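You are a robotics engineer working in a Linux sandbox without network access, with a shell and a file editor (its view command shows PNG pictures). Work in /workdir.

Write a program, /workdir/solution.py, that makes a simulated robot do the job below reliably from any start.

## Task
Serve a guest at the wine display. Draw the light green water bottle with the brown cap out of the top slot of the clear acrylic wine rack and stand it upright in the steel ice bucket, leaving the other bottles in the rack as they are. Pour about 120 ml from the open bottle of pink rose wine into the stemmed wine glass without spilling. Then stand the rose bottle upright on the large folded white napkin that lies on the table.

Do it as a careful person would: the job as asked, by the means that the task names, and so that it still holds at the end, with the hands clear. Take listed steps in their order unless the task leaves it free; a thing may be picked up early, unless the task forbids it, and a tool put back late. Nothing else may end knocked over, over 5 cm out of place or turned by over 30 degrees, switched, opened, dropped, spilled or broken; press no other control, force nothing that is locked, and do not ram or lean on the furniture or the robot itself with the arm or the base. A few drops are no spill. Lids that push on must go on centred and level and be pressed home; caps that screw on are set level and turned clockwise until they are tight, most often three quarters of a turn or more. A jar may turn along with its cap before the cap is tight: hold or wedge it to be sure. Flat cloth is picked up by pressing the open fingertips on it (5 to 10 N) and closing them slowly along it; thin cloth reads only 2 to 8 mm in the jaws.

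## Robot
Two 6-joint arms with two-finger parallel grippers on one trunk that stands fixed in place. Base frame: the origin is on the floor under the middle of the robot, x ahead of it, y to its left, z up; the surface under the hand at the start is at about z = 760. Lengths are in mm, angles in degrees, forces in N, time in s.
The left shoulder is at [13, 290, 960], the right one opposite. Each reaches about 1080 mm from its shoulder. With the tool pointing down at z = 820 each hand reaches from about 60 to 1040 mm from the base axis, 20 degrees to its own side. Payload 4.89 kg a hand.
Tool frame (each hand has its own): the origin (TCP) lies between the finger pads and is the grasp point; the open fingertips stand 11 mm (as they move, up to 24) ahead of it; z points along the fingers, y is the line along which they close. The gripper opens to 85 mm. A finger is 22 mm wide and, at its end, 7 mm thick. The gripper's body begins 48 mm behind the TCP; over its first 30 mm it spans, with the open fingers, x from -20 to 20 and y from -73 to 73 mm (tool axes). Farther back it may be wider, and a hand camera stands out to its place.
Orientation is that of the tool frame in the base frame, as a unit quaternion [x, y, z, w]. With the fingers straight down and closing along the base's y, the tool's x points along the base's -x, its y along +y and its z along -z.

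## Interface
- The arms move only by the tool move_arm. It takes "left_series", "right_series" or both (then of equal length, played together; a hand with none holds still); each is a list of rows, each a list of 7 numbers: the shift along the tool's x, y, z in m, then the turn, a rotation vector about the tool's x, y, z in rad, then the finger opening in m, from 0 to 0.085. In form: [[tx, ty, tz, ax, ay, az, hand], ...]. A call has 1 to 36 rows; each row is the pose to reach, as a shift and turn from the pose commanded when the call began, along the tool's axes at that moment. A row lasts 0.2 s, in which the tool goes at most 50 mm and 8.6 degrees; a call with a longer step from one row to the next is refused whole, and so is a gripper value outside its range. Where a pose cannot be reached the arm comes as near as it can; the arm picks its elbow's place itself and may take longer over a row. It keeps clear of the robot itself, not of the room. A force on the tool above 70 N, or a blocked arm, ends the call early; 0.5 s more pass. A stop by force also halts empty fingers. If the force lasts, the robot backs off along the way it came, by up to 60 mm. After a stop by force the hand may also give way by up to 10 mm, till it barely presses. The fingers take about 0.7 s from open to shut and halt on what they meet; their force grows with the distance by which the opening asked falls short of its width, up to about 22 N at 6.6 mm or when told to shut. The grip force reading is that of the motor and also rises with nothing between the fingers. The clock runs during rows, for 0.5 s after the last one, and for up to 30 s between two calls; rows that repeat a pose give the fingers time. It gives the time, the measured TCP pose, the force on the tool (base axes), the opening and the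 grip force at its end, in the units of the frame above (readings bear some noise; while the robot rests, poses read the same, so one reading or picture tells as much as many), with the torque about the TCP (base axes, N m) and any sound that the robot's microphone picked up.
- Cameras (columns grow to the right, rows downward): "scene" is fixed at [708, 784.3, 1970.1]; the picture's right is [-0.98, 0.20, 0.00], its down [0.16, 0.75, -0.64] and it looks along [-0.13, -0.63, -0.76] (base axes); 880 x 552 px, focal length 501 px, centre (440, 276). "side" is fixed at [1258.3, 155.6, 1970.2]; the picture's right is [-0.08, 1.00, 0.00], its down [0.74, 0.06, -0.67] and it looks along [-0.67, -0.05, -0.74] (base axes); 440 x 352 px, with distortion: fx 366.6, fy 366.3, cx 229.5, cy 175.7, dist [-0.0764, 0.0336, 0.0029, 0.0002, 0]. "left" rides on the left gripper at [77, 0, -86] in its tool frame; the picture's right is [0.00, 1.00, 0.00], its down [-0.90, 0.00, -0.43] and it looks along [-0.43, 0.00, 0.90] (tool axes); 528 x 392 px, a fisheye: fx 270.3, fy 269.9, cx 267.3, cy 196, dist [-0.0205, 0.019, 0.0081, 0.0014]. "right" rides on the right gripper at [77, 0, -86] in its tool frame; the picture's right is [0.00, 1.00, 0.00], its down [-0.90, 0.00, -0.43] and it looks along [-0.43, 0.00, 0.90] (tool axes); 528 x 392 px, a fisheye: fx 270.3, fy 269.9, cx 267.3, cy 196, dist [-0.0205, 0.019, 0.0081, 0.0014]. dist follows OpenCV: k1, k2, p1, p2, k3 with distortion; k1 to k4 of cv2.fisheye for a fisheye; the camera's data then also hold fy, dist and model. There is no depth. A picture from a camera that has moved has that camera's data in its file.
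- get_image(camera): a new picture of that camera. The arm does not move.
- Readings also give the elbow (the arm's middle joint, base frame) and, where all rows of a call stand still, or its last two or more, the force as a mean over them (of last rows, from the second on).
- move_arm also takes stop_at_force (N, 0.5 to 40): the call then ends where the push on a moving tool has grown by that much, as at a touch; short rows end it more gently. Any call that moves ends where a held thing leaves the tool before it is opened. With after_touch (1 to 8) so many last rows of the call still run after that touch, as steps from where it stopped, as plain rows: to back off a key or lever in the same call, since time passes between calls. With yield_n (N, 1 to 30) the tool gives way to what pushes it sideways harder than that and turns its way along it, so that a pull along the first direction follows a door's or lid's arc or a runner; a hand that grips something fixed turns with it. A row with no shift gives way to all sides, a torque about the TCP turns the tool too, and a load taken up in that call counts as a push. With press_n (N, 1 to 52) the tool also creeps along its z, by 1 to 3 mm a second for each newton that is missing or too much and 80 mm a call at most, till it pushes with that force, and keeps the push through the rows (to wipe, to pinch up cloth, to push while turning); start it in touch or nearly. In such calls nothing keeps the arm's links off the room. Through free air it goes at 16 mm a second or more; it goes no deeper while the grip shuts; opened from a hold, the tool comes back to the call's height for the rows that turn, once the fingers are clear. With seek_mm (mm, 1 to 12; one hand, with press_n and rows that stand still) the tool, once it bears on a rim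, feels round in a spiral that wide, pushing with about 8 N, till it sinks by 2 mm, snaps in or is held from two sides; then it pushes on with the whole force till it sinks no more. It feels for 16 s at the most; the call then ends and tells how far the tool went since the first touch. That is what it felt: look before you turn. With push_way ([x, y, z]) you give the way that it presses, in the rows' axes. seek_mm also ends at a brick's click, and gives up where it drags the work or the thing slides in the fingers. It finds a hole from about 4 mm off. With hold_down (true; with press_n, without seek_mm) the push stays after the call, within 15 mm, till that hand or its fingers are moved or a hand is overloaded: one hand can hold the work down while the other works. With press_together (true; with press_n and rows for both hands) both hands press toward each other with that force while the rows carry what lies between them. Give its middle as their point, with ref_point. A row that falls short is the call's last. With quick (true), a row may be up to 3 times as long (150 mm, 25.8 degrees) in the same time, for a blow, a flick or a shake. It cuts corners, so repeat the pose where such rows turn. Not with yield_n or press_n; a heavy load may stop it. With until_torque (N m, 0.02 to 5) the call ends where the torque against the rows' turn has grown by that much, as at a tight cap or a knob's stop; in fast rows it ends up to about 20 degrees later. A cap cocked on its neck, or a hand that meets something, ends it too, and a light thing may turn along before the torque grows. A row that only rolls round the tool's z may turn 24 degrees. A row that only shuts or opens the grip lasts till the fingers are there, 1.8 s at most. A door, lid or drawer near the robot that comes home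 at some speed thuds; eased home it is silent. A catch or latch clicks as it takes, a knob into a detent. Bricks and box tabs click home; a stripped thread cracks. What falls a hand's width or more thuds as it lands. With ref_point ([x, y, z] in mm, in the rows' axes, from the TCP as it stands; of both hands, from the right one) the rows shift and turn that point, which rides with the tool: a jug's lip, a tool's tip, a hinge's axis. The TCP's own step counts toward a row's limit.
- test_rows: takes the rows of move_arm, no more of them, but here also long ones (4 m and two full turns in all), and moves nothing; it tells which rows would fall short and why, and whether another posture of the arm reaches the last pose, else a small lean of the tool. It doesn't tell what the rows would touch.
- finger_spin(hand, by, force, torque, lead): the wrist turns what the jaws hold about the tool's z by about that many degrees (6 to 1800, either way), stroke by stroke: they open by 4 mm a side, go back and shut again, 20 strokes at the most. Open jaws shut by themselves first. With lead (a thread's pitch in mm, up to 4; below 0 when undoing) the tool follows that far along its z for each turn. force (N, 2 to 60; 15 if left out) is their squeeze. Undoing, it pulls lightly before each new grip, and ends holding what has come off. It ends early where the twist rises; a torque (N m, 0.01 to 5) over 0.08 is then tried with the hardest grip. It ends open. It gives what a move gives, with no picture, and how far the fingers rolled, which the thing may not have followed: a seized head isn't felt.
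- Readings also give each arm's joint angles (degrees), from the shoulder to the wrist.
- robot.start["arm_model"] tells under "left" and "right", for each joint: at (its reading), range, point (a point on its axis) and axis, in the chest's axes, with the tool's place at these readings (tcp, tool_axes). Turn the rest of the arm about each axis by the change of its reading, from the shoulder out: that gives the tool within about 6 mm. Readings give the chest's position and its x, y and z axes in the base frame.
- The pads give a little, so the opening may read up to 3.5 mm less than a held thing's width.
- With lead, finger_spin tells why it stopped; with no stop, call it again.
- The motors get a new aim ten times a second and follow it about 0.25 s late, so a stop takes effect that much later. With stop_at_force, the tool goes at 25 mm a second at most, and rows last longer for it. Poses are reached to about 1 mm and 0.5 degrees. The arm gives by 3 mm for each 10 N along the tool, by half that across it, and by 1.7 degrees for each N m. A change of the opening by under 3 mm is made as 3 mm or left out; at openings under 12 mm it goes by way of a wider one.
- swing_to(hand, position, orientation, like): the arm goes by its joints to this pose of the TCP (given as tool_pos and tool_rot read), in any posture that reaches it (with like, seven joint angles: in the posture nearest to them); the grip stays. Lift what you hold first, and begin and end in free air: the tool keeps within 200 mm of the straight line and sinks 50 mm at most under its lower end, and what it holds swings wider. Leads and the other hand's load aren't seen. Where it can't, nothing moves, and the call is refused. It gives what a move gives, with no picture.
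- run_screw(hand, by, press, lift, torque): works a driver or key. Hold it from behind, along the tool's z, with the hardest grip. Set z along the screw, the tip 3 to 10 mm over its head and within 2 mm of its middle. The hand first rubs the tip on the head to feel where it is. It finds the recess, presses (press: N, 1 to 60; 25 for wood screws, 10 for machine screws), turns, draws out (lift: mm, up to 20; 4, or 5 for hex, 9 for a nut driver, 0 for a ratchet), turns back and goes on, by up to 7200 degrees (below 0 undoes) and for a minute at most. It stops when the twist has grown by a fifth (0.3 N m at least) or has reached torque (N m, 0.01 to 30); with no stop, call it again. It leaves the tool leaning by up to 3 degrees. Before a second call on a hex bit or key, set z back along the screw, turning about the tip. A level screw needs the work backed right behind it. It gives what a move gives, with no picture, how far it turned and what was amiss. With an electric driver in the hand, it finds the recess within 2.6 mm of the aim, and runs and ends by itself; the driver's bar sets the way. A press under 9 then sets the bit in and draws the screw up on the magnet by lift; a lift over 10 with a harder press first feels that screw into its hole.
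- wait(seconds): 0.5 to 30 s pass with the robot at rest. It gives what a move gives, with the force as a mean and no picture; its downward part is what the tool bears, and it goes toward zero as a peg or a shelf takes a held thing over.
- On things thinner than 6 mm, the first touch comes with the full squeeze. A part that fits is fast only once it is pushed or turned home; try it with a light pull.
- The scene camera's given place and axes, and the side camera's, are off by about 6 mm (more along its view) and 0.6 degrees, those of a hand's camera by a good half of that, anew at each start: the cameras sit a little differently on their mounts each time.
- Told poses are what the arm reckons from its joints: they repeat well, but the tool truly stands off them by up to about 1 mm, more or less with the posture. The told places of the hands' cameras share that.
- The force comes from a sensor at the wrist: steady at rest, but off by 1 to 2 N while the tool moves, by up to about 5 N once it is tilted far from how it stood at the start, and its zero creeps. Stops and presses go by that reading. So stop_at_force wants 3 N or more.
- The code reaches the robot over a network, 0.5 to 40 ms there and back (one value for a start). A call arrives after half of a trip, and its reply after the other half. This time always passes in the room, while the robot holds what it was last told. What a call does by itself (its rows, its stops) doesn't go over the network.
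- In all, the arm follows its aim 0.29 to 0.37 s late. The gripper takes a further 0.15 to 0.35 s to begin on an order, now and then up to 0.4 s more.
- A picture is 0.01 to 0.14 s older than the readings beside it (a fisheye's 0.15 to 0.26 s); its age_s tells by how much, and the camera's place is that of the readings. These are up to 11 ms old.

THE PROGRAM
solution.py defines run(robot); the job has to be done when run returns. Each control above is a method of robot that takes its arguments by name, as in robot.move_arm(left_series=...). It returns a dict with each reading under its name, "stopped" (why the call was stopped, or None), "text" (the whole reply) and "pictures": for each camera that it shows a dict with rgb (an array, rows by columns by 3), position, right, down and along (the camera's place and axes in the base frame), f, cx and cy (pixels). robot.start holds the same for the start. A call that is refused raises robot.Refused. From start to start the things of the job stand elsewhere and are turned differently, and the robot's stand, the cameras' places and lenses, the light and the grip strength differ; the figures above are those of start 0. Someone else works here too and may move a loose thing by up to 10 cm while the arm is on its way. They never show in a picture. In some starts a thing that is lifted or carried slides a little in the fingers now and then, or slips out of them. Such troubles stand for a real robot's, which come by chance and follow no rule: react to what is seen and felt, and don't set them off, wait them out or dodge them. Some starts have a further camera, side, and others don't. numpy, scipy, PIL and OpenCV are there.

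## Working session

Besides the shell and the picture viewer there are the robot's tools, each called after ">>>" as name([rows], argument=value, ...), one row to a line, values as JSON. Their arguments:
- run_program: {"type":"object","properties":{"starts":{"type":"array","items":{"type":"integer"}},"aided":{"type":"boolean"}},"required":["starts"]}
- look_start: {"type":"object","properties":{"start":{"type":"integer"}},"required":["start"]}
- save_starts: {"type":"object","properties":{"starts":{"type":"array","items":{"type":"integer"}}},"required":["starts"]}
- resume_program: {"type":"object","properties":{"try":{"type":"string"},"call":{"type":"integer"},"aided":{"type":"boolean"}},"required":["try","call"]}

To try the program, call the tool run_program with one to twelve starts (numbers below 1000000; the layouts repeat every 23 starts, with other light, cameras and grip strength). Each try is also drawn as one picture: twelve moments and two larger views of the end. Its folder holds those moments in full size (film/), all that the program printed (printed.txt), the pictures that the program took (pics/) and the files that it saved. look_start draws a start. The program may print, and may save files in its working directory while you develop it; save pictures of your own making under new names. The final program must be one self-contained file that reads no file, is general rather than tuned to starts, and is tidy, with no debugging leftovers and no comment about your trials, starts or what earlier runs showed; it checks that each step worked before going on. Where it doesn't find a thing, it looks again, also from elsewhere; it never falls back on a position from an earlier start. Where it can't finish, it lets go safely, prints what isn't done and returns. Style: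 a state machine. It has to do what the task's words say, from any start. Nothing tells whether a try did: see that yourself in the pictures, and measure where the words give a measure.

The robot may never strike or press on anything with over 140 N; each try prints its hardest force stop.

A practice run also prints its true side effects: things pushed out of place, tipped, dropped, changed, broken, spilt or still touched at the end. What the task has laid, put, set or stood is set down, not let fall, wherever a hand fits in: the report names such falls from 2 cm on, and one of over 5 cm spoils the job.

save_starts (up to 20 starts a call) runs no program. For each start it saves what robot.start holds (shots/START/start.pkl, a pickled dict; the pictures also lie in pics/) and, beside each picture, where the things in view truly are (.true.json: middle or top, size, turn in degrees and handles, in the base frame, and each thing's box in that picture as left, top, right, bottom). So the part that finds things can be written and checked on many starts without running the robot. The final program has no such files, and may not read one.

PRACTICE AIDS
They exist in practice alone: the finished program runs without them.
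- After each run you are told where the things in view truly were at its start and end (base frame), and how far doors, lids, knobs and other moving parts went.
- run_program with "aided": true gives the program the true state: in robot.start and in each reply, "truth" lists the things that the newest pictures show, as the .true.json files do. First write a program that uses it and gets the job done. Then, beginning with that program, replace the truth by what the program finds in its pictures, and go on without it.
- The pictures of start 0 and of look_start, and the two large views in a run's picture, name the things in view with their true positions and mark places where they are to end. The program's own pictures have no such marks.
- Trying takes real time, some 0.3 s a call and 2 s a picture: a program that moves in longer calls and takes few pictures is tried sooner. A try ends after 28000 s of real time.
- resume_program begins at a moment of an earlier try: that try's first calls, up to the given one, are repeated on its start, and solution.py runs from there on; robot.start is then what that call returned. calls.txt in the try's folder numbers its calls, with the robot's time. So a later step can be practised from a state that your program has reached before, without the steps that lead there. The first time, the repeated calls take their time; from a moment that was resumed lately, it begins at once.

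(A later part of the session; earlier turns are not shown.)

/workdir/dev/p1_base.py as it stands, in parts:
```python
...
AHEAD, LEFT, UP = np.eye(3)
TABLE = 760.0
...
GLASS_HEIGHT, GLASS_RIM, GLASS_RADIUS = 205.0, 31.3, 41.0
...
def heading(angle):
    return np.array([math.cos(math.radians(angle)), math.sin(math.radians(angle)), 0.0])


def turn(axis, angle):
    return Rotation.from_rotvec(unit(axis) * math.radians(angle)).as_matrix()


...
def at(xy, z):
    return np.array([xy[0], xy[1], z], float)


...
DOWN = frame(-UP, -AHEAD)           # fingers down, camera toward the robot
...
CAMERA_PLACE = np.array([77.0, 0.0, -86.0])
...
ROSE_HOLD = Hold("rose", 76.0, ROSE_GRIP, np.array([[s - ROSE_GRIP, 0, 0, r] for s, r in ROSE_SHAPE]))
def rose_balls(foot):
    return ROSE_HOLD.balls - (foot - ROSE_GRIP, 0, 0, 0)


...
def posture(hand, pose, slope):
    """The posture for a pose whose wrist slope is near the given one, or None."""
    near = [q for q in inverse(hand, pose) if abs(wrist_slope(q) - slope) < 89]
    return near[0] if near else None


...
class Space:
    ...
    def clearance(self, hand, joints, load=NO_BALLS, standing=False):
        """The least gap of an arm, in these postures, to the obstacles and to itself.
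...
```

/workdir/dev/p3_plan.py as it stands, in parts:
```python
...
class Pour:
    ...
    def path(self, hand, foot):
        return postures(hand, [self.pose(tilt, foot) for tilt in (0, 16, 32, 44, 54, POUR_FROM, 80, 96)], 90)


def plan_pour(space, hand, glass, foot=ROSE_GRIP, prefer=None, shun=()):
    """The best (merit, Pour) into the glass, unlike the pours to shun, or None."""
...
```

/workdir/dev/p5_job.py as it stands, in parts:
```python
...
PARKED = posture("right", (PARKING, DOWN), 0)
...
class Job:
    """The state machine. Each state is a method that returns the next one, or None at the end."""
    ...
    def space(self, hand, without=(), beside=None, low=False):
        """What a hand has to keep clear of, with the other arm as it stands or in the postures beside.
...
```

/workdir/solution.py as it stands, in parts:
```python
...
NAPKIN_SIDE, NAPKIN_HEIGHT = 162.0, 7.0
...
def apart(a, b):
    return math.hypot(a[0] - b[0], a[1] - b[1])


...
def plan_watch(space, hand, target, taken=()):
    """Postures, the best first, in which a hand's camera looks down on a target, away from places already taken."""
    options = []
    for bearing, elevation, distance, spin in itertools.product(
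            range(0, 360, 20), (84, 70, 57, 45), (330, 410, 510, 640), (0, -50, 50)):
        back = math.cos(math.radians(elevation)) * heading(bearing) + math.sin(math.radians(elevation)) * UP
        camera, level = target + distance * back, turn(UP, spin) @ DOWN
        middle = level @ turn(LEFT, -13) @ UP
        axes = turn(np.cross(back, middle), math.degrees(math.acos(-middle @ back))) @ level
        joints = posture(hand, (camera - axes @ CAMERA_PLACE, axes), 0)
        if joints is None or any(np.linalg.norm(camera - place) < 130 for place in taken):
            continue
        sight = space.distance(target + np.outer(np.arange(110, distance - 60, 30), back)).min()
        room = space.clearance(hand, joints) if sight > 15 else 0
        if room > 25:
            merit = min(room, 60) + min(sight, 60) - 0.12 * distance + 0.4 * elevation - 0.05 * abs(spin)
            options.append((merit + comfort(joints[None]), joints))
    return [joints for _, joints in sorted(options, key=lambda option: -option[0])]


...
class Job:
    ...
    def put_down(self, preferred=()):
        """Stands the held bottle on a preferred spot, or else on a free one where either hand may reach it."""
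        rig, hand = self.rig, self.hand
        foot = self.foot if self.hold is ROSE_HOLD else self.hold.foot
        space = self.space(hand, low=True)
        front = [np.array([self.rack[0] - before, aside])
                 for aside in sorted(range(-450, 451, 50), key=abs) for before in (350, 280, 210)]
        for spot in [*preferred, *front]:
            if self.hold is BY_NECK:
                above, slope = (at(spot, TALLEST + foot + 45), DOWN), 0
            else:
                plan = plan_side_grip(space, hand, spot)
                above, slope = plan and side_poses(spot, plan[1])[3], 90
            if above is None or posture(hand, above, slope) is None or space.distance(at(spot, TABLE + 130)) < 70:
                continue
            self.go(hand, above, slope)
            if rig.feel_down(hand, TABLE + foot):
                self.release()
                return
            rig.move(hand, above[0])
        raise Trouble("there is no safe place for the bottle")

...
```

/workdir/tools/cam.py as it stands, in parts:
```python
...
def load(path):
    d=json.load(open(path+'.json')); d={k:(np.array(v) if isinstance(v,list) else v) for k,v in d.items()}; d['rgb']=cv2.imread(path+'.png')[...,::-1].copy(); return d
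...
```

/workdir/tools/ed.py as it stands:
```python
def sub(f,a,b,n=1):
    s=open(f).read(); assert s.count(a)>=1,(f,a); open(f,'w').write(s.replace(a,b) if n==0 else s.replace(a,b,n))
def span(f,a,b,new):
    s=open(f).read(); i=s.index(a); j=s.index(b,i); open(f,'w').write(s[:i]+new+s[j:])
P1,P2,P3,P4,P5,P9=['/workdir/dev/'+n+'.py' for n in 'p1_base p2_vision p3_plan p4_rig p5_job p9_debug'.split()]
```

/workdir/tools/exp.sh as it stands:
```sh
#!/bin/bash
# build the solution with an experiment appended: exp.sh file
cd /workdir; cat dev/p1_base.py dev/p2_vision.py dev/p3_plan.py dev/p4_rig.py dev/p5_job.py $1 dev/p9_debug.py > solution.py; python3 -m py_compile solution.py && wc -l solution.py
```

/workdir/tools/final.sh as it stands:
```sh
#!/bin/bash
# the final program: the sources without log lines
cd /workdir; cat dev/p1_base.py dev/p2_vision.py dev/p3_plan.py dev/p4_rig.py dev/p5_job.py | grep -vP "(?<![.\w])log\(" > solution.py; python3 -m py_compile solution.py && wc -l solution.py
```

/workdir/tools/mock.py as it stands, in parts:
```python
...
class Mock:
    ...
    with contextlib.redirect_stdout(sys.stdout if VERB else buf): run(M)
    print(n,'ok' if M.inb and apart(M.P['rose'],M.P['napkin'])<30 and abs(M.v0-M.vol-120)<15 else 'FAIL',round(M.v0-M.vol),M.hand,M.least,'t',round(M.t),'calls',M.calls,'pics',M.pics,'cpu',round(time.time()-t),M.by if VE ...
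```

```bash
cd /workdir && grep -vE "^\s+(pic|swing|move)" runs/026_start5043/log.txt | sed -n '/reach_rose/,$p' | cut -c1-170 | head -90
```

```text
STATE reach_rose 109.70
choose (np.float64(25.724393359393027), 'left', -100)
  text 72 ["left joints allow a turn about the tool's z of: [170.0, -170.0]"]
near rose 1.00 [604.5   0.5]
STATE grip_rose 120.40
  text 74 ["left joints allow a turn about the tool's z of: [170.0, -170.0]"]
  text 75 ["left joints allow a turn about the tool's z of: [170.0, -170.0]"]
foot 0.74 [  1.1    1.7  171.87]
  text 77 ["left joints allow a turn about the tool's z of: [170.0, -170.0]"]
  text 78 ["left joints allow a turn about the tool's z of: [180.0, -180.0]"]
level 0.66 171.75 578.21
level 0.63 171.50 578.21
  HELD rose wine bottle left [23.1  -0.38 -0.18] tilt 0 80 138.20
  text 80 ["left joints allow a turn about the tool's z of: [180.0, -180.0]"]
take left 74.80 39.40
STATE lift_rose 138.20
  HELD rose wine bottle left [14.3  -0.53 -1.33] tilt 1 81 145.60
  text 81 ["left joints allow a turn about the tool's z of: [180.0, -180.0]"]
held 0.47 132.00
STATE carry_to_glass 145.60
pour plan 42.54 -18 -1
watch 0
  text 89 ["left joints allow a turn about the tool's z of: [30.0, -90.0]"]
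  stopped 90 stopped in row 8 (left hand): the force on the tool changed by as much as was asked; the commanded pose now lies on the row's line, as far along as the tool 
  text 90 ["left joints allow a turn about the tool's z of: [30.0, -90.0]", "stopped in row 8 (left hand): the force on the tool changed by as much as was asked; the comm
touch 9.60 [-5.2, 0.7, -7.0]
  text 91 ["left joints allow a turn about the tool's z of: [20.0, -90.0]"]
TROUBLE carry_to_glass this hand has no room to pour 172.80
STATE recover 172.80
  text 92 ["left joints allow a turn about the tool's z of: [20.0, -70.0]"]
  text 93 ["left joints allow a turn about the tool's z of: [30.0, -70.0]"]
  text 94 ["right joints allow a turn about the tool's z of: [180.0, -170.0]"]
STATE survey 178.10
shift left [-3.27  0.73 -0.47]
shift right [-1.   -1.6  -3.13]
anywhere bucket 0.76 0.32 [422.5  37.5]
anywhere glass 0.56 0.09 [ 599.5 -133.5]
anywhere rose 0.87 0.14 [ 411. -151.]
anywhere tumbler 0.23 0.08 [ 633.5 -455. ]
anywhere napkin 0.71 0.52 [ 387. -229.]
STATE reach_rose 191.40
choose (45.0, 'right', 105)
  text 109 ["right joints allow a turn about the tool's z of: [170.0, -170.0]"]
near rose 0.89 [ 408.75 -143.5 ]
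STATE grip_rose 200.50
  text 111 ["right joints allow a turn about the tool's z of: [170.0, -170.0]"]
  text 112 ["right joints allow a turn about the tool's z of: [170.0, -170.0]"]
foot 0.46 [ -1.5   -0.6  129.13]
  text 114 ["right joints allow a turn about the tool's z of: [170.0, -170.0]"]
  text 115 ["right joints allow a turn about the tool's z of: [170.0, -170.0]"]
level 0.35 176.25 595.84
level 0.64 174.00 587.02
  HELD rose wine bottle right [29.79 -0.02 -5.2 ] tilt 0 117 218.60
  text 117 ["right joints allow a turn about the tool's z of: [170.0, -170.0]"]
take right 74.80 40.10
STATE lift_rose 218.60
  HELD rose wine bottle right [-31.7   -0.53  -3.78] tilt 0 118 226.00
  text 118 ["right joints allow a turn about the tool's z of: [170.0, -170.0]"]
held 0.30 179.00
  stopped 121 stopped in row 30 (right hand): the force on the tool changed by as much as was asked; the commanded pose now lies on the row's line, as far along as the to
  text 121 ["right joints allow a turn about the tool's z of: [170.0, -170.0]", "stopped in row 30 (right hand): the force on the tool changed by as much as was asked; th
  stopped 122 stopped in row 2 (right hand): the force on the tool changed by as much as was asked; the commanded pose now lies on the row's line, as far along as the too
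  text 122 ["right joints allow a turn about the tool's z of: [170.0, -170.0]", "stopped in row 2 (right hand): the force on the tool changed by as much as was asked; the
touch 61.60 [-2.1, 2.2, -10.3]
  text 123 ["right joints allow a turn about the tool's z of: [170.0, -170.0]"]
TROUBLE lift_rose the rose bottle has slipped in the jaws 242.30
STATE recover 242.30
  text 124 ["left joints allow a turn about the tool's z of: [170.0, -180.0]"]
  text 125 ["right joints allow a turn about the tool's z of: [170.0, -170.0]"]
  text 126 ["right joints allow a turn about the tool's z of: [170.0, -170.0]"]
STATE survey 247.40
shift left [-3.4  0.6 -0.6]
shift right [-0.87 -1.6  -3.4 ]
anywhere bucket 0.74 0.31 [422.5  37.5]
anywhere glass 0.57 0.06 [ 599.5 -133.5]
anywhere rose 0.88 0.13 [ 409.5 -149.5]
anywhere tumbler 0.27 0.08 [ 633.5 -455. ]
anywhere napkin 0.71 0.51 [ 387. -232.]
STATE reach_rose 251.50
choose (45.0, 'right', 105)
  text 135 ["right joints allow a turn about the tool's z of: [170.0, -170.0]"]
near rose 0.86 [ 407.25 -141.25]
STATE grip_rose 261.90
  text 137 ["right joints allow a turn about the tool's z of: [170.0, -170.0]"]
  text 138 ["right joints allow a turn about the tool's z of: [170.0, -170.0]"]
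foot 0.44 [ -0.6  -2.8 133.2]
  text 140 ["right joints allow a turn about the tool's z of: [170.0, -170.0]"]
  text 141 ["right joints allow a turn about the tool's z of: [170.0, -170.0]"]
level 0.32 176.50 595.84
level 0.70 174.25 588.78
```

View /workdir/runs/026_start5043/film.png

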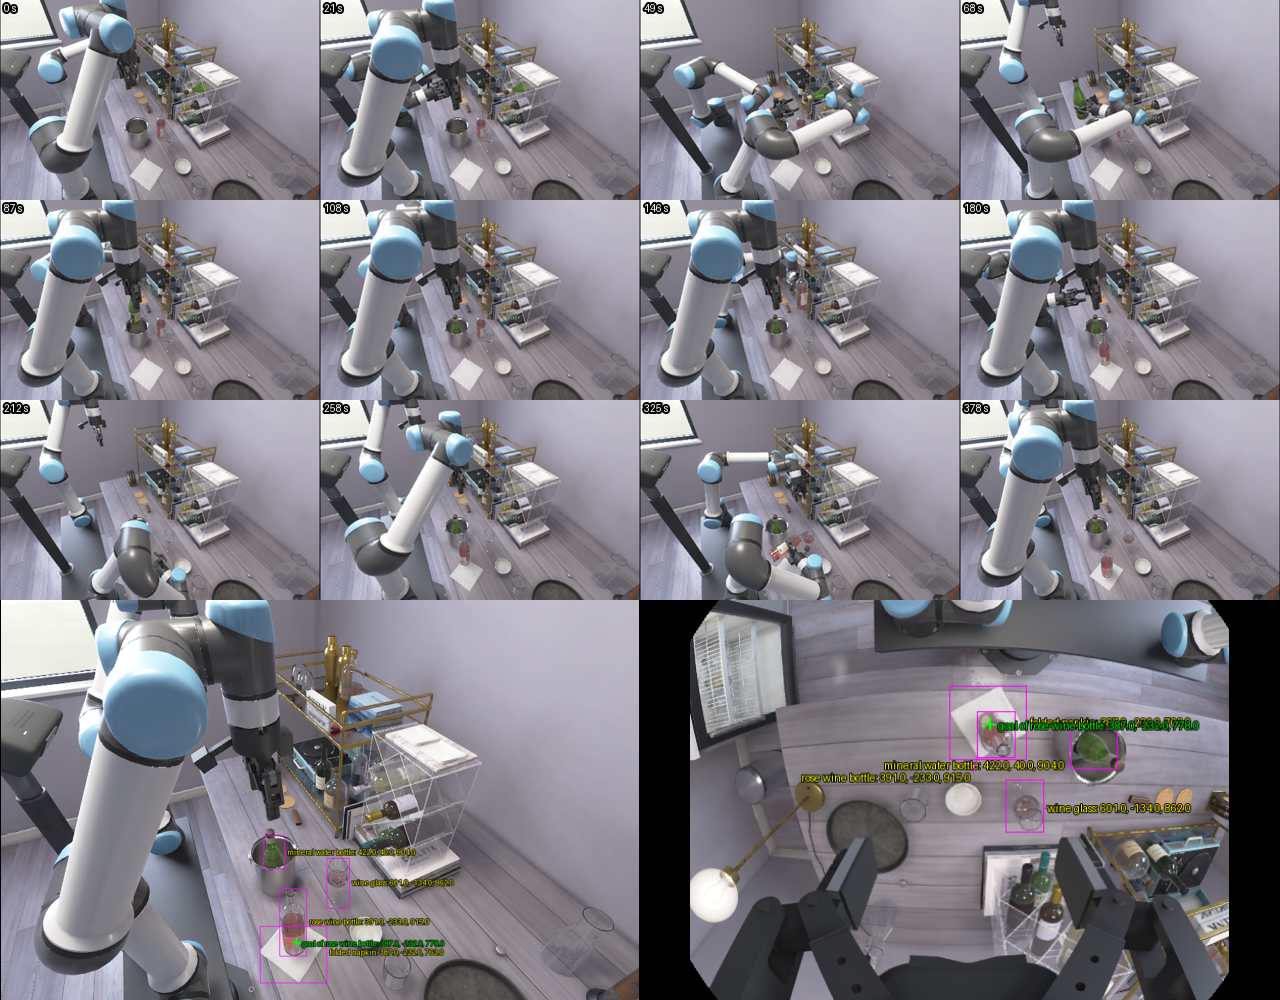

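```bash
cd /workdir && bash tools/final.sh && cat > /tmp/c.py <<'E'
import sys; sys.argv=['x']
exec(open('/workdir/tools/mock.py').read())
def pw(space,hand,target,els,dists,spins,step,rm=25,sg=15):
    out=[]
    for bearing, elevation, distance, spin in itertools.product(range(0, 360, step), els, dists, spins):
        back = math.cos(math.radians(elevation)) * heading(bearing) + math.sin(math.radians(elevation)) * UP
        camera, level = target + distance * back, turn(UP, spin) @ DOWN
        middle = level @ turn(LEFT, -13) @ UP
        axes = turn(np.cross(back, middle), math.degrees(math.acos(-middle @ back))) @ level
        joints = posture(hand, (camera - axes @ CAMERA_PLACE, axes), 0)
        if joints is None: continue
        sight = space.distance(target + np.outer(np.arange(110, distance - 60, 30), back)).min()
        room = space.clearance(hand, joints) if sight > sg else 0
        if room>rm: out.append((bearing,elevation,distance,spin,round(sight),round(room)))
    return out
M=Mock(6); J=Job(M); J.rack=M.tip; J.done=1; J.hold=ROSE_HOLD; J.hand='left'; J.rig.load['left']=ROSE_HOLD.balls
for k in ('bucket','glass','napkin','tumbler','rose'): J.spots[k]=M.P[k]
print(J.spots,J.rack)
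for foot in (123,132,140):
    shun=[]
    while True:
        plan=plan_pour(J.space('left',['glass'],PARKED),'left',J.spots['glass'],foot,-100,shun)
        if not plan: break
        t=plan[1]; J.rig.load['left']=rose_balls(foot); S=J.space('right',['glass'],t.path('left',foot),low=True); g=at(J.spots['glass'],TABLE+GLASS_HEIGHT)
        print(foot,round(plan[0]),t.angle,t.way,pw(S,'right',g,(84,70,57,45),(330,410,510,640),(0,-50,50),20))
        print('   wide',pw(S,'right',g,(84,70,57,45,35),(330,410,510,640),(0,-50,50,-100,100),20))
        shun.append(t)
E
python3 /tmp/c.py | cut -c1-900
```

```text
1379 solution.py
{'bucket': array([426.,  37.]), 'glass': array([ 601., -134.]), 'napkin': array([ 387., -232.]), 'tumbler': array([ 630., -460.]), 'rose': array([606.,   3.])} [ 754.5  -53.  1202. ]
123 43 -18 -1 [(160, 70, 510, 0, 19, 33)]
   wide [(40, 84, 410, -100, 16, 30), (60, 84, 410, -100, 17, 30), (80, 84, 410, -100, 17, 29), (100, 84, 510, -100, 16, 26), (140, 70, 640, -100, 31, 65), (140, 57, 640, -100, 30, 40), (160, 70, 510, 0, 19, 33), (160, 70, 640, -100, 19, 73)]
132 43 -18 -1 []
   wide [(40, 84, 410, -100, 15, 32), (60, 84, 410, -100, 16, 32), (80, 84, 410, -100, 17, 30), (100, 84, 510, -100, 16, 30), (140, 70, 640, -100, 30, 71), (140, 57, 640, -100, 24, 38), (300, 45, 410, -100, 30, 32), (300, 35, 410, -100, 32, 33)]
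140 43 -18 -1 []
   wide [(60, 84, 410, -100, 16, 26), (100, 84, 510, -100, 15, 34), (140, 70, 640, -100, 30, 77), (140, 57, 640, -100, 19, 36), (300, 45, 410, -100, 30, 40), (300, 35, 330, -100, 32, 26), (300, 35, 410, -100, 32, 41)]
```

```bash
cd /workdir && cat > /tmp/e.py <<'E'
exec(open('/workdir/tools/ed.py').read())
sub(P3,'(330, 410, 510, 640), (0, -50, 50)):','(330, 410, 510, 640), (0, -50, 50, -100, 100)):')
sub(P3,'- 0.05 * abs(spin)','- 0.001 * spin ** 2')
sub(P5,'''        for spot in [*preferred, *front]:
''','''        bare = [spot for spot in front if "napkin" not in self.spots or apart(spot, self.spots["napkin"]) > NAPKIN_SIDE]
        for spot in [*preferred, *bare]:
''')
sub(P5,'or else on a free one where either hand may reach it."""','or else on a free one on the bare table."""')
E
python3 /tmp/e.py && bash tools/final.sh && awk 'length>120' solution.py | wc -l
sed -i 's/abs(M.v0-M.vol-120)<15/abs(M.v0-M.vol-120)<20/' tools/mock.py
(python3 tools/mock.py $(seq 0 22) 29 52 75 98 121 144 167 $(seq 1000 1039) > /tmp/m0.txt 2>&1 &
python3 tools/mock.py $(seq 1040 1110) > /tmp/m1.txt 2>&1 & wait); cat /tmp/m0.txt /tmp/m1.txt | wc -l;  cat /tmp/m0.txt /tmp/m1.txt | grep -v "ok .*(1, 'take_body'.*\[\] $" | cut -c1-420; grep -E "^(6|29|52|75|98|121|144|167) " /tmp/m0.txt
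```

```text
1380 solution.py
0
135
1001 ok 114 right (-23, 'carry_to_napkin', 'left') t 276 calls 136 pics 37 cpu 6  ['carry_to_napkin: the other hand has no place from which to see the napkin'] {'water': [796, 47], 'rose': [531, 165], 'bucket': [318, 157], 'glass': [495, 32], 'napkin': [282, -272]}
6 ok 110 left (1, 'take_body', 'right') t 226 calls 115 pics 31 cpu 3  [] 
29 ok 101 left (1, 'take_body', 'right') t 226 calls 115 pics 31 cpu 3  [] 
52 ok 109 left (1, 'take_body', 'right') t 227 calls 115 pics 31 cpu 3  [] 
75 ok 105 left (1, 'take_body', 'right') t 226 calls 115 pics 31 cpu 3  [] 
98 ok 112 left (1, 'take_body', 'right') t 240 calls 119 pics 31 cpu 3  [] 
121 ok 107 left (1, 'take_body', 'right') t 234 calls 118 pics 31 cpu 3  [] 
144 ok 114 left (1, 'take_body', 'right') t 226 calls 114 pics 31 cpu 3  [] 
167 ok 105 left (1, 'take_body', 'right') t 222 calls 113 pics 31 cpu 3  [] 
```

```bash
cd /workdir && cat dev/e7.py && bash tools/exp.sh dev/e7.py
```

```text
_lip=Pour.lip
Pour.lip=lambda self,t: _lip(self,t)-85*self.toward
shows_wine=lambda v,g: True
def run(robot):
    job=Job(robot); job.done=1
    c=np.array(robot.T['mineral water bottle']); job.rack=np.array([c[0]-141.5,c[1],1202.5])
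    job.carry_to_napkin=lambda: None
    job.run()
1449 solution.py
```

>>> run_program(starts=[1,2,3,4,7,8,10,13,14,15,18,22], aided=true)

```text
start 1: the program ran to its end; ended at 89 s after 49 calls; force stops 0; side effects: spilled 122 ml or g; travel rose is still touched; something was spilt; picture: runs/027_start1/film.png
truly, at the start (base frame, mm): mineral water bottle middle [846.0, 47.0, 1203.0], turned 90.0 degrees; wine bucket top [504.0, 252.0, 764.0], turned -84.0 degrees; rose wine bottle middle [418.0, 19.0, 908.0], turned 107.0 degrees; wine glass middle [574.0, 58.0, 862.0], turned -25.0 degrees; folded napkin middle [372.0, -360.0, 763.0], turned 155.0 degrees
truly, at the end (base frame, mm): mineral water bottle middle [846.0, 47.0, 1203.0], turned 90.0 degrees; wine bucket top [504.0, 252.0, 764.0], turned -84.0 degrees; rose wine bottle middle [648.0, -177.0, 1234.0], turned 63.0 degrees; wine glass middle [574.0, 58.0, 862.0], turned -25.0 degrees; folded napkin middle [372.0, -360.0, 763.0], turned 155.0 degrees; screw cap middle [712.0, 47.0, 1202.0], turned 90.0 degrees; screw cap middle [703.0, 123.0, 1127.0], turned 90.0 degrees; foil capsule middle [734.0, 47.0, 1051.0], turned 90.0 degrees; foil capsule middle [719.0, -30.0, 979.0], turned 90.0 degrees; white wine bottle middle [848.0, 123.0, 1128.0], turned 90.0 degrees; cocktail napkin middle [901.0, -31.0, 1321.0], its own corners [[848.0, 19.0, 1319.0], [847.0, 17.0, 1320.0], [848.0, 16.0, 1320.0], [850.0, 18.0, 1321.0]], 26% lying open; acrylic wine rack middle [896.0, 47.0, 1072.0], turned -90.0 degrees; marble board middle [901.0, 27.0, 1312.0], turned -88.0 degrees; screw cap middle [721.0, 47.0, 900.0], turned 90.0 degrees; cocktail napkin middle [901.0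, 87.0, 1321.0], its own corners [[848.0, 137.0, 1319.0], [847.0, 135.0, 1320.0], [848.0, 134.0, 1320.0], [850.0, 136.0, 1321.0]], 26% lying open; gold-topped wine bottle middle [857.0, 47.0, 1051.0], turned 90.0 degrees
truly, parts that move: ice bucket handle turns from 93 (shut) to -93 (open) degrees: 93 at the start, 93 to 93 on the way, 93 at the end
Not done or not confirmed: the rose bottle stands on the napkin

start 2: the program ran to its end; ended at 88 s after 50 calls; force stops 0; side effects: spilled 127 ml or g; travel rose is still touched; something was spilt; picture: runs/027_start2/film.png
truly, at the start (base frame, mm): mineral water bottle middle [796.0, -3.0, 1203.0], turned 90.0 degrees; wine bucket top [433.0, 176.0, 764.0], turned 81.0 degrees; rose wine bottle middle [227.0, 72.0, 908.0], turned 90.0 degrees; wine glass middle [512.0, -57.0, 862.0], turned -25.0 degrees; folded napkin middle [322.0, -143.0, 763.0], turned -28.0 degrees; screw cap middle [662.0, -3.0, 1202.0], turned 90.0 degrees
truly, at the end (base frame, mm): mineral water bottle middle [796.0, -3.0, 1203.0], turned 90.0 degrees; wine bucket top [433.0, 176.0, 764.0], turned 81.0 degrees; rose wine bottle middle [267.0, -111.0, 1248.0], turned 61.0 degrees; wine glass middle [512.0, -57.0, 862.0], turned -25.0 degrees; folded napkin middle [322.0, -143.0, 763.0], turned -28.0 degrees; screw cap middle [662.0, -3.0, 1202.0], turned 90.0 degrees; screw cap middle [653.0, 73.0, 1127.0], turned 90.0 degrees; foil capsule middle [684.0, -3.0, 1051.0], turned 90.0 degrees; foil capsule middle [669.0, -80.0, 979.0], turned 90.0 degrees; screw cap middle [671.0, -3.0, 900.0], turned 90.0 degrees; white wine bottle middle [798.0, 73.0, 1128.0], turned 90.0 degrees; marble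 board middle [851.0, -23.0, 1312.0], turned -88.0 degrees; acrylic wine rack middle [846.0, -3.0, 1072.0], turned -90.0 degrees; cocktail napkin middle [851.0, -81.0, 1321.0], its own corners [[798.0, -31.0, 1319.0], [797.0, -33.0, 1320.0], [798.0, -34.0, 1320.0], [800.0, -32.0, 1321.0]], 26% lying open; gold-topped wine bottle middle [807.0, -3.0, 1051.0], turned 90.0 degrees; cocktail napkin middle [851.0, 37.0, 1321.0], its own corners [[798.0, 87.0, 1319.0], [797.0, 85.0, 1320.0], [798.0, 84.0, 1320.0], [800.0, 86.0, 1321.0]], 26% lying open
truly, parts that move: ice bucket handle turns from 93 (shut) to -93 (open) degrees: 93 at the start, 93 to 93 on the way, 93 at the end
Not done or not confirmed: the rose bottle stands on the napkin

start 3: the program ran to its end; ended at 86 s after 45 calls; force stops 0; side effects: spilled 122 ml or g; travel rose is still touched; something was spilt; picture: runs/027_start3/film.png
truly, at the start (base frame, mm): mineral water bottle middle [846.0, -3.0, 1203.0], turned 90.0 degrees; wine bucket top [475.0, 161.0, 764.0], turned -79.0 degrees; rose wine bottle middle [308.0, -38.0, 908.0], turned 171.0 degrees; wine glass middle [517.0, -18.0, 862.0], turned -122.0 degrees; folded napkin middle [382.0, -295.0, 763.0], turned -65.0 degrees
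truly, at the end (base frame, mm): mineral water bottle middle [846.0, -3.0, 1203.0], turned 90.0 degrees; wine bucket top [475.0, 161.0, 764.0], turned -79.0 degrees; rose wine bottle middle [415.0, -245.0, 1249.0], turned -169.0 degrees; wine glass middle [517.0, -18.0, 862.0], turned -122.0 degrees; folded napkin middle [382.0, -295.0, 763.0], turned -65.0 degrees; screw cap middle [712.0, -3.0, 1202.0], turned 90.0 degrees; screw cap middle [703.0, 74.0, 1127.0], turned 90.0 degrees; foil capsule middle [734.0, -3.0, 1051.0], turned 90.0 degrees; foil capsule middle [719.0, -79.0, 979.0], turned 90.0 degrees; screw cap middle [721.0, -3.0, 900.0], turned 90.0 degrees; white wine bottle middle [848.0, 74.0, 1128.0], turned 90.0 degrees; ice bucket handle middle [417.0, 151.0, 927.0], turned to 93.0 degrees (shut 93.0, open -93.0); acrylic wine rack middle [896.0, -3.0, 1072.0], turned -90.0 degrees; marble board middle [901.0, -23.0, 1312.0], turned -88.0 degrees; gold-topped wine bottle middle [857.0, -3.0, 1051.0], turned 90.0 degrees; cocktail napkin middle [901.0, 37.0, 1321.0], its own corners [[848.0, 87.0, 1319.0], [847.0, 85.0, 1320.0], [848.0, 84.0, 1320.0], [850.0, 86.0, 1321.0]], 26% lying open
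truly, parts that move: ice bucket handle turns from 93 (shut) to -93 (open) degrees: 93 at the start, 93 to 93 on the way, 93 at the end
Not done or not confirmed: the rose bottle stands on the napkin

start 4: the program ran to its end; ended at 87 s after 49 calls; force stops 0; side effects: spilled 118 ml or g; travel rose is still touched; something was spilt; picture: runs/027_start4/film.png
truly, at the start (base frame, mm): mineral water bottle middle [846.0, -53.0, 1203.0], turned 90.0 degrees; wine bucket top [430.0, 239.0, 764.0], turned 25.0 degrees; rose wine bottle middle [483.0, 42.0, 908.0], turned 54.0 degrees; wine glass middle [624.0, -104.0, 862.0], turned 153.0 degrees; folded napkin middle [355.0, -189.0, 763.0], turned -155.0 degrees; screw cap middle [712.0, -53.0, 1202.0], turned 90.0 degrees; foil capsule middle [719.0, -129.0, 979.0], turned 90.0 degrees; foil capsule middle [734.0, -53.0, 1051.0], turned 90.0 degrees; screw cap middle [703.0, 24.0, 1127.0], turned 90.0 degrees; cocktail napkin middle [901.0, -131.0, 1321.0], its own corners [[848.0, -81.0, 1319.0], [847.0, -83.0, 1320.0], [848.0, -84.0, 1320.0], [850.0, -82.0, 1321.0]], 26% lying open; marble board middle [901.0, -73.0, 1312.0], turned -88.0 degrees
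truly, at the end (base frame, mm): mineral water bottle middle [846.0, -53.0, 1203.0], turned 90.0 degrees; wine bucket top [430.0, 239.0, 764.0], turned 25.0 degrees; rose wine bottle middle [395.0, -2.0, 1249.0], turned 49.0 degrees; wine glass middle [624.0, -104.0, 862.0], turned 153.0 degrees; folded napkin middle [355.0, -189.0, 763.0], turned -155.0 degrees; screw cap middle [712.0, -53.0, 1202.0], turned 90.0 degrees; screw cap middle [703.0, 24.0, 1127.0], turned 90.0 degrees; foil capsule middle [734.0, -53.0, 1051.0], turned 90.0 degrees; marble board middle [901.0, -73.0, 1312.0], turned -88.0 degrees; cocktail napkin middle [901.0, -13.0, 1321.0], its own corners [[848.0, 37.0, 1319.0], [847.0, 35.0, 1320.0], [848.0, 34.0, 1320.0], [850.0, 36.0, 1321.0]], 26% lying open; cocktail napkin middle [901.0, -131.0, 1321.0], its own corners [[848.0, -81.0, 1319.0], [847.0, -83.0, 1320.0], [848.0, -84.0, 1320.0], [850.0, -82.0, 1321.0]], 26% lying open; foil capsule middle [719.0, -129.0, 979.0], turned 90.0 degrees; white wine bottle middle [848.0, 24.0, 1128.0], turned 90.0 degrees; acrylic wine rack middle [896.0, -53.0, 1072.0], turned -90.0 degrees; ice bucket handle middle [454.0, 185.0, 927.0], turned to 93.0 degrees (shut 93.0, open -93.0); gold-topped wine bottle middle [857.0, -53.0, 1051.0], turned 90.0 degrees
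truly, parts that move: ice bucket handle turns from 93 (shut) to -93 (open) degrees: 93 at the start, 93 to 93 on the way, 93 at the end
Not done or not confirmed: the rose bottle stands on the napkin

start 7: the program ran to its end; ended at 150 s after 71 calls; force stops 0; side effects: spilled 111 ml or g; travel rose is still touched; something was spilt; picture: runs/027_start7/film.png
truly, at the start (base frame, mm): mineral water bottle middle [846.0, -53.0, 1203.0], turned 90.0 degrees; wine bucket top [358.0, 285.0, 764.0], turned 90.0 degrees; rose wine bottle middle [280.0, -21.0, 908.0], turned 29.0 degrees; wine glass middle [576.0, -31.0, 862.0], turned -164.0 degrees; folded napkin middle [366.0, -261.0, 763.0], turned 47.0 degrees
truly, at the end (base frame, mm): mineral water bottle middle [846.0, -53.0, 1203.0], turned 90.0 degrees; rose wine bottle middle [457.0, -241.0, 1236.0], turned 33.0 degrees; wine glass middle [576.0, -31.0, 862.0], turned -164.0 degrees; folded napkin middle [366.0, -261.0, 763.0], turned 47.0 degrees; screw cap middle [703.0, 23.0, 1127.0], turned 90.0 degrees; screw cap middle [712.0, -53.0, 1202.0], turned 90.0 degrees; foil capsule middle [734.0, -53.0, 1051.0], turned 90.0 degrees; foil capsule middle [719.0, -130.0, 979.0], turned 90.0 degrees; white wine bottle middle [848.0, 23.0, 1128.0], turned 90.0 degrees; screw cap middle [721.0, -53.0, 900.0], turned 90.0 degrees; bottle opener middle [800.0, 275.0, 1247.0], turned -15.0 degrees; acrylic wine rack middle [896.0, -53.0, 1072.0], turned -90.0 degrees; cocktail napkin middle [901.0, -13.0, 1321.0], its own corners [[848.0, 37.0, 1319.0], [847.0, 35.0, 1320.0], [848.0, 34.0, 1320.0], [850.0, 36.0, 1321.0]], 26% lying open; marble board middle [901.0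, -73.0, 1312.0], turned -88.0 degrees; gold-topped wine bottle middle [857.0, -53.0, 1051.0], turned 90.0 degrees; cocktail napkin middle [901.0, -131.0, 1321.0], its own corners [[848.0, -81.0, 1319.0], [847.0, -83.0, 1320.0], [848.0, -84.0, 1320.0], [850.0, -82.0, 1321.0]], 26% lying open
truly, parts that move: ice bucket handle turns from 93 (shut) to -93 (open) degrees: 93 at the start, 93 to 93 on the way, 93 at the end
lift_rose: the rose bottle has slipped in the jaws
Not done or not confirmed: the rose bottle stands on the napkin

start 8: the program ran to its end; ended at 89 s after 49 calls; force stops 0; side effects: spilled 120 ml or g; travel rose is still touched; something was spilt; picture: runs/027_start8/film.png
truly, at the start (base frame, mm): mineral water bottle middle [846.0, -3.0, 1203.0], turned 90.0 degrees; wine bucket top [441.0, 357.0, 764.0], turned -101.0 degrees; rose wine bottle middle [298.0, 65.0, 908.0], turned -168.0 degrees; wine glass middle [620.0, 8.0, 862.0], turned -6.0 degrees; folded napkin middle [341.0, -408.0, 763.0], turned 138.0 degrees
truly, at the end (base frame, mm): mineral water bottle middle [846.0, -3.0, 1203.0], turned 90.0 degrees; wine bucket top [441.0, 357.0, 764.0], turned -101.0 degrees; rose wine bottle middle [471.0, -193.0, 1248.0], turned -169.0 degrees; wine glass middle [620.0, 8.0, 862.0], turned -6.0 degrees; folded napkin middle [341.0, -408.0, 763.0], turned 138.0 degrees; screw cap middle [703.0, 73.0, 1127.0], turned 90.0 degrees; screw cap middle [712.0, -3.0, 1202.0], turned 90.0 degrees; foil capsule middle [734.0, -3.0, 1051.0], turned 90.0 degrees; foil capsule middle [719.0, -80.0, 979.0], turned 90.0 degrees; white wine bottle middle [848.0, 73.0, 1128.0], turned 90.0 degrees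; acrylic wine rack middle [896.0, -3.0, 1072.0], turned -90.0 degrees; cocktail napkin middle [901.0, 37.0, 1321.0], its own corners [[848.0, 87.0, 1319.0], [847.0, 85.0, 1320.0], [848.0, 84.0, 1320.0], [850.0, 86.0, 1321.0]], 26% lying open; screw cap middle [721.0, -3.0, 900.0], turned 90.0 degrees; marble board middle [901.0, -23.0, 1312.0], turned -88.0 degrees; gold-topped wine bottle middle [857.0, -3.0, 1051.0], turned 90.0 degrees; bottle opener middle [800.0, 325.0, 1247.0], turned -15.0 degrees
truly, parts that move: ice bucket handle turns from 93 (shut) to -93 (open) degrees: 93 at the start, 93 to 93 on the way, 93 at the end
Not done or not confirmed: the rose bottle stands on the napkin

start 10: the program ran to its end; ended at 90 s after 47 calls; force stops 0; side effects: spilled 118 ml or g; travel rose is still touched; something was spilt; picture: runs/027_start10/film.png
truly, at the start (base frame, mm): mineral water bottle middle [896.0, -53.0, 1203.0], turned 90.0 degrees; wine bucket top [505.0, 172.0, 764.0], turned 20.0 degrees; rose wine bottle middle [417.0, -21.0, 908.0], turned -54.0 degrees; wine glass middle [596.0, -3.0, 862.0], turned -23.0 degrees; folded napkin middle [390.0, -416.0, 763.0], turned 59.0 degrees; bottle opener middle [850.0, 275.0, 1247.0], turned -15.0 degrees; ice bucket handle middle [525.0, 116.0, 927.0], turned to 93.0 degrees (shut 93.0, open -93.0); screw cap middle [753.0, 23.0, 1127.0], turned 90.0 degrees; wooden block sign middle [830.0, 480.0, 1265.0], turned -86.0 degrees; bottle stopper middle [830.0, 435.0, 1073.0], turned -80.0 degrees; bottle stopper middle [835.0, 315.0, 1009.0], turned -102.0 degrees; ice bucket middle [505.0, 172.0, 855.0], turned 20.0 degrees; screw cap middle [762.0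, -53.0, 1202.0], turned 90.0 degrees
truly, at the end (base frame, mm): mineral water bottle middle [896.0, -53.0, 1203.0], turned 90.0 degrees; wine bucket top [505.0, 172.0, 764.0], turned 20.0 degrees; rose wine bottle middle [378.0, -128.0, 1246.0], turned -52.0 degrees; wine glass middle [596.0, -3.0, 862.0], turned -23.0 degrees; folded napkin middle [390.0, -416.0, 763.0], turned 59.0 degrees; screw cap middle [753.0, 23.0, 1127.0], turned 90.0 degrees; screw cap middle [762.0, -53.0, 1202.0], turned 90.0 degrees; foil capsule middle [784.0, -53.0, 1051.0], turned 90.0 degrees; foil capsule middle [769.0, -130.0, 979.0], turned 90.0 degrees; ice bucket handle middle [525.0, 116.0, 927.0], turned to 93.0 degrees (shut 93.0, open -93.0); white wine bottle middle [898.0, 23.0, 1128.0], turned 90.0 degrees; screw cap middle [771.0, -53.0, 900.0], turned 90.0 degrees; bottle opener middle [850.0, 275.0, 1247.0], turned -15.0 degrees; acrylic wine rack middle [946.0, -53.0, 1072.0], turned -90.0 degrees; cocktail napkin middle [951.0, -13.0, 1321.0], its own corners [[898.0, 37.0, 1319.0], [897.0, 35.0, 1320.0], [898.0, 34.0, 1320.0], [900.0, 36.0, 1321.0]], 26% lying open; marble board middle [951.0, -73.0, 1312.0], turned -88.0 degrees
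truly, parts that move: ice bucket handle turns from 93 (shut) to -93 (open) degrees: 93 at the start, 93 to 93 on the way, 93 at the end
Not done or not confirmed: the rose bottle stands on the napkin

start 13: the program ran to its end; ended at 101 s after 56 calls; force stops 0; side effects: spilled 144 ml or g; travel rose is still touched; something was spilt; picture: runs/027_start13/film.png
truly, at the start (base frame, mm): mineral water bottle middle [846.0, -3.0, 1203.0], turned 90.0 degrees; wine bucket top [433.0, 336.0, 764.0], turned 175.0 degrees; rose wine bottle middle [430.0, -97.0, 908.0], turned 149.0 degrees; wine glass middle [622.0, -89.0, 862.0], turned 131.0 degrees; folded napkin middle [318.0, -288.0, 763.0], turned 9.0 degrees
truly, at the end (base frame, mm): mineral water bottle middle [846.0, -3.0, 1203.0], turned 90.0 degrees; wine bucket top [433.0, 336.0, 764.0], turned 175.0 degrees; rose wine bottle middle [435.0, 76.0, 1248.0], turned -169.0 degrees; wine glass middle [622.0, -89.0, 862.0], turned 131.0 degrees; folded napkin middle [318.0, -288.0, 763.0], turned 9.0 degrees; screw cap middle [712.0, -3.0, 1202.0], turned 90.0 degrees; screw cap middle [703.0, 74.0, 1127.0], turned 90.0 degrees; foil capsule middle [734.0, -3.0, 1051.0], turned 90.0 degrees; foil capsule middle [719.0, -79.0, 979.0], turned 90.0 degrees; marble board middle [901.0, -23.0, 1312.0], turned -88.0 degrees; white wine bottle middle [848.0, 74.0, 1128.0], turned 90.0 degrees; acrylic wine rack middle [896.0, -3.0, 1072.0], turned -90.0 degrees; cocktail napkin middle [901.0, -81.0, 1321.0], its own corners [[848.0, -31.0, 1319.0], [847.0, -33.0, 1320.0], [848.0, -34.0, 1320.0], [850.0, -32.0, 1321.0]], 26% lying open; gold-topped wine bottle middle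 [857.0, -3.0, 1051.0], turned 90.0 degrees; cocktail napkin middle [901.0, 37.0, 1321.0], its own corners [[848.0, 87.0, 1319.0], [847.0, 85.0, 1320.0], [848.0, 84.0, 1320.0], [850.0, 86.0, 1321.0]], 26% lying open; screw cap middle [721.0, -3.0, 900.0], turned 90.0 degrees
truly, parts that move: ice bucket handle turns from 93 (shut) to -93 (open) degrees: 93 at the start, 93 to 93 on the way, 93 at the end
Not done or not confirmed: the rose bottle stands on the napkin

start 14: the program ran to its end; ended at 155 s after 80 calls; force stops 0; side effects: spilled 114 ml or g; travel rose is still touched; something was spilt; picture: runs/027_start14/film.png
truly, at the start (base frame, mm): mineral water bottle middle [846.0, 47.0, 1203.0], turned 90.0 degrees; wine bucket top [539.0, 274.0, 764.0], turned 173.0 degrees; rose wine bottle middle [361.0, 93.0, 908.0], turned 46.0 degrees; wine glass middle [520.0, 79.0, 862.0], turned -90.0 degrees; folded napkin middle [320.0, -167.0, 763.0], turned -172.0 degrees
truly, at the end (base frame, mm): mineral water bottle middle [846.0, 47.0, 1203.0], turned 90.0 degrees; wine bucket top [539.0, 274.0, 764.0], turned 173.0 degrees; rose wine bottle middle [272.0, 105.0, 1248.0], turned 52.0 degrees; wine glass middle [520.0, 79.0, 862.0], turned -90.0 degrees; folded napkin middle [320.0, -167.0, 763.0], turned -172.0 degrees; screw cap middle [703.0, 124.0, 1127.0], turned 90.0 degrees; screw cap middle [712.0, 47.0, 1202.0], turned 90.0 degrees; foil capsule middle [734.0, 47.0, 1051.0], turned 90.0 degrees; foil capsule middle [719.0, -29.0, 979.0], turned 90.0 degrees; white wine bottle middle [848.0, 124.0, 1128.0], turned 90.0 degrees; screw cap middle [721.0, 47.0, 900.0], turned 90.0 degrees; acrylic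 wine rack middle [896.0, 47.0, 1072.0], turned -90.0 degrees; cocktail napkin middle [901.0, 87.0, 1321.0], its own corners [[848.0, 137.0, 1319.0], [847.0, 135.0, 1320.0], [848.0, 134.0, 1320.0], [850.0, 136.0, 1321.0]], 26% lying open; bottle opener middle [800.0, 375.0, 1247.0], turned -15.0 degrees; marble board middle [901.0, 27.0, 1312.0], turned -88.0 degrees; gold-topped wine bottle middle [857.0, 47.0, 1051.0], turned 90.0 degrees
truly, parts that move: ice bucket handle turns from 93 (shut) to -93 (open) degrees: 93 at the start, 93 to 93 on the way, 93 at the end
lift_rose: the rose bottle has slipped in the jaws
Not done or not confirmed: the rose bottle stands on the napkin

start 15: the program ran to its end; ended at 87 s after 49 calls; force stops 0; side effects: spilled 108 ml or g; travel rose is still touched; something was spilt; picture: runs/027_start15/film.png
truly, at the start (base frame, mm): mineral water bottle middle [796.0, -3.0, 1203.0], turned 90.0 degrees; wine bucket top [417.0, 209.0, 764.0], turned -26.0 degrees; rose wine bottle middle [301.0, 27.0, 908.0], turned 86.0 degrees; wine glass middle [534.0, -106.0, 862.0], turned 102.0 degrees; folded napkin middle [306.0, -374.0, 763.0], turned -3.0 degrees; bottle opener middle [750.0, 325.0, 1247.0], turned -15.0 degrees; screw cap middle [653.0, 74.0, 1127.0], turned 90.0 degrees; screw cap middle [662.0, -3.0, 1202.0], turned 90.0 degrees; bottle stopper middle [735.0, 365.0, 1009.0], turned -102.0 degrees; wooden block sign middle [730.0, 530.0, 1265.0], turned -86.0 degrees; bottle stopper middle [730.0, 485.0, 1073.0], turned -80.0 degrees; ice bucket handle middle [390.0, 157.0, 927.0], turned to 93.0 degrees (shut 93.0, open -93.0); foil capsule middle [669.0, -79.0, 979.0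], turned 90.0 degrees; foil capsule middle [684.0, -3.0, 1051.0], turned 90.0 degrees; white wine bottle middle [798.0, 74.0, 1128.0], turned 90.0 degrees; ice bucket middle [417.0, 209.0, 855.0], turned -26.0 degrees
truly, at the end (base frame, mm): mineral water bottle middle [796.0, -3.0, 1203.0], turned 90.0 degrees; rose wine bottle middle [336.0, 41.0, 1249.0], turned 20.0 degrees; wine glass middle [534.0, -106.0, 862.0], turned 102.0 degrees; folded napkin middle [306.0, -374.0, 763.0], turned -3.0 degrees; screw cap middle [662.0, -3.0, 1202.0], turned 90.0 degrees; screw cap middle [653.0, 74.0, 1127.0], turned 90.0 degrees; foil capsule middle [684.0, -3.0, 1051.0], turned 90.0 degrees; foil capsule middle [669.0, -79.0, 979.0], turned 90.0 degrees; screw cap middle [671.0, -3.0, 900.0], turned 90.0 degrees; white wine bottle middle [798.0, 74.0, 1128.0], turned 90.0 degrees; acrylic wine rack middle [846.0, -3.0, 1072.0], turned -90.0 degrees; ice bucket handle middle [390.0, 157.0, 927.0], turned to 93.0 degrees (shut 93.0, open -93.0); marble board middle [851.0, -23.0, 1312.0], turned -88.0 degrees; cocktail napkin middle [851.0, -81.0, 1321.0], its own corners [[798.0, -31.0, 1319.0], [797.0, -33.0, 1320.0], [798.0, -34.0, 1320.0], [800.0, -32.0, 1321.0]], 26% lying open; gold-topped wine bottle middle [807.0, -3.0, 1051.0], turned 90.0 degrees; cocktail napkin middle [851.0, 37.0, 1321.0], its own corners [[798.0, 87.0, 1319.0], [797.0, 85.0, 1320.0], [798.0, 84.0, 1320.0], [800.0, 86.0, 1321.0]], 26% lying open
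truly, parts that move: ice bucket handle turns from 93 (shut) to -93 (open) degrees: 93 at the start, 93 to 93 on the way, 93 at the end
Not done or not confirmed: the rose bottle stands on the napkin

start 18: the program ran to its end; ended at 90 s after 50 calls; force stops 0; side effects: spilled 103 ml or g; travel rose is still touched; something was spilt; picture: runs/027_start18/film.png
truly, at the start (base frame, mm): mineral water bottle middle [846.0, -103.0, 1203.0], turned 90.0 degrees; wine bucket top [429.0, 200.0, 764.0], turned -12.0 degrees; rose wine bottle middle [368.0, -13.0, 908.0], turned 59.0 degrees; wine glass middle [578.0, -239.0, 862.0], turned 16.0 degrees; folded napkin middle [392.0, -331.0, 763.0], turned 43.0 degrees; bottle opener middle [800.0, 225.0, 1247.0], turned -15.0 degrees; wooden block sign middle [780.0, 430.0, 1265.0], turned -86.0 degrees; bottle stopper middle [780.0, 385.0, 1073.0], turned -80.0 degrees; ice bucket handle middle [416.0, 142.0, 927.0], turned to 93.0 degrees (shut 93.0, open -93.0); bottle stopper middle [785.0, 265.0, 1009.0], turned -102.0 degrees; screw cap middle [703.0, -27.0, 1127.0], turned 90.0 degrees; ice bucket middle [429.0, 200.0, 855.0], turned -12.0 degrees; screw cap middle [712.0, -103.0, 1202.0], turned 90.0 degrees; whisky bottle middle [780.0, 385.0, 943.0], turned -80.0 degrees; stemless wine glass middle [790.0, 620.0, 1289.0], turned -80.0 degrees
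truly, at the end (base frame, mm): mineral water bottle middle [846.0, -103.0, 1203.0], turned 90.0 degrees; rose wine bottle middle [412.0, -55.0, 1249.0], turned 36.0 degrees; wine glass middle [578.0, -239.0, 862.0], turned 16.0 degrees; folded napkin middle [392.0, -331.0, 763.0], turned 43.0 degrees; screw cap middle [712.0, -103.0, 1202.0], turned 90.0 degrees; screw cap middle [703.0, -27.0, 1127.0], turned 90.0 degrees; foil capsule middle [734.0, -103.0, 1051.0], turned 90.0 degrees; foil capsule middle [719.0, -180.0, 979.0], turned 90.0 degrees; screw cap middle [721.0, -103.0, 900.0], turned 90.0 degrees; acrylic wine rack middle [896.0, -103.0, 1072.0], turned -90.0 degrees; marble board middle [901.0, -123.0, 1312.0], turned -88.0 degrees; cocktail napkin middle [901.0, -181.0, 1321.0], its own corners [[848.0, -131.0, 1319.0], [847.0, -133.0, 1320.0], [848.0, -134.0, 1320.0], [850.0, -132.0, 1321.0]], 26% lying open; white wine bottle middle [848.0, -27.0, 1128.0], turned 90.0 degrees; gold-topped wine bottle middle [857.0, -103.0, 1051.0], turned 90.0 degrees; cocktail napkin middle [901.0, -63.0, 1321.0], its own corners [[848.0, -13.0, 1319.0], [847.0, -15.0, 1320.0], [848.0, -16.0, 1320.0], [850.0, -14.0, 1321.0]], 26% lying open; black-labelled wine bottle middle [844.0, -180.0, 979.0], turned 90.0 degrees
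truly, parts that move: ice bucket handle turns from 93 (shut) to -93 (open) degrees: 93 at the start, 93 to 93 on the way, 93 at the end
Not done or not confirmed: the rose bottle stands on the napkin

start 22: the program ran to its end; ended at 86 s after 45 calls; force stops 0; side effects: spilled 106 ml or g; travel rose is still touched; something was spilt; picture: runs/027_start22/film.png
truly, at the start (base frame, mm): mineral water bottle middle [846.0, -3.0, 1203.0], turned 90.0 degrees; wine bucket top [486.0, 233.0, 764.0], turned 3.0 degrees; rose wine bottle middle [317.0, -9.0, 908.0], turned -5.0 degrees; wine glass middle [593.0, -38.0, 862.0], turned 54.0 degrees; folded napkin middle [339.0, -278.0, 763.0], turned -117.0 degrees; bottle opener middle [800.0, 325.0, 1247.0], turned -15.0 degrees; screw cap middle [703.0, 74.0, 1127.0], turned 90.0 degrees; ice bucket handle middle [488.0, 174.0, 927.0], turned to 93.0 degrees (shut 93.0, open -93.0); screw cap middle [712.0, -3.0, 1202.0], turned 90.0 degrees; bottle stopper middle [785.0, 365.0, 1009.0], turned -102.0 degrees; wooden block sign middle [780.0, 530.0, 1265.0], turned -86.0 degrees; bottle stopper middle [780.0, 485.0, 1073.0], turned -80.0 degrees; ice bucket middle [486.0, 233.0, 855.0], turned 3.0 degrees; foil capsule middle [734.0, -3.0, 1051.0], turned 90.0 degrees; white wine bottle middle [848.0, 74.0, 1128.0], turned 90.0 degrees
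truly, at the end (base frame, mm): mineral water bottle middle [846.0, -3.0, 1203.0], turned 90.0 degrees; rose wine bottle middle [467.0, -255.0, 1248.0], turned 0.0 degrees; wine glass middle [593.0, -38.0, 862.0], turned 54.0 degrees; folded napkin middle [339.0, -278.0, 763.0], turned -117.0 degrees; screw cap middle [712.0, -3.0, 1202.0], turned 90.0 degrees; screw cap middle [703.0, 74.0, 1127.0], turned 90.0 degrees; foil capsule middle [734.0, -3.0, 1051.0], turned 90.0 degrees; foil capsule middle [719.0, -79.0, 979.0], turned 90.0 degrees; white wine bottle middle [848.0, 74.0, 1128.0], turned 90.0 degrees; marble board middle [901.0, -23.0, 1312.0], turned -88.0 degrees; acrylic wine rack middle [896.0, -3.0, 1072.0], turned -90.0 degrees; cocktail napkin middle [901.0, -81.0, 1321.0], its own corners [[848.0, -31.0, 1319.0], [847.0, -33.0, 1320.0], [848.0, -34.0, 1320.0], [850.0, -32.0, 1321.0]], 26% lying open; gold-topped wine bottle middle [857.0, -3.0, 1051.0], turned 90.0 degrees; screw cap middle [721.0, -3.0, 900.0], turned 90.0 degrees; cocktail napkin middle [901.0, 37.0, 1321.0], its own corners [[848.0, 87.0, 1319.0], [847.0, 85.0, 1320.0], [848.0, 84.0, 1320.0], [850.0, 86.0, 1321.0]], 26% lying open; black-labelled wine bottle middle [844.0, -79.0, 979.0], turned 90.0 degrees
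truly, parts that move: ice bucket handle turns from 93 (shut) to -93 (open) degrees: 93 at the start, 93 to 93 on the way, 93 at the end
Not done or not confirmed: the rose bottle stands on the napkin
```

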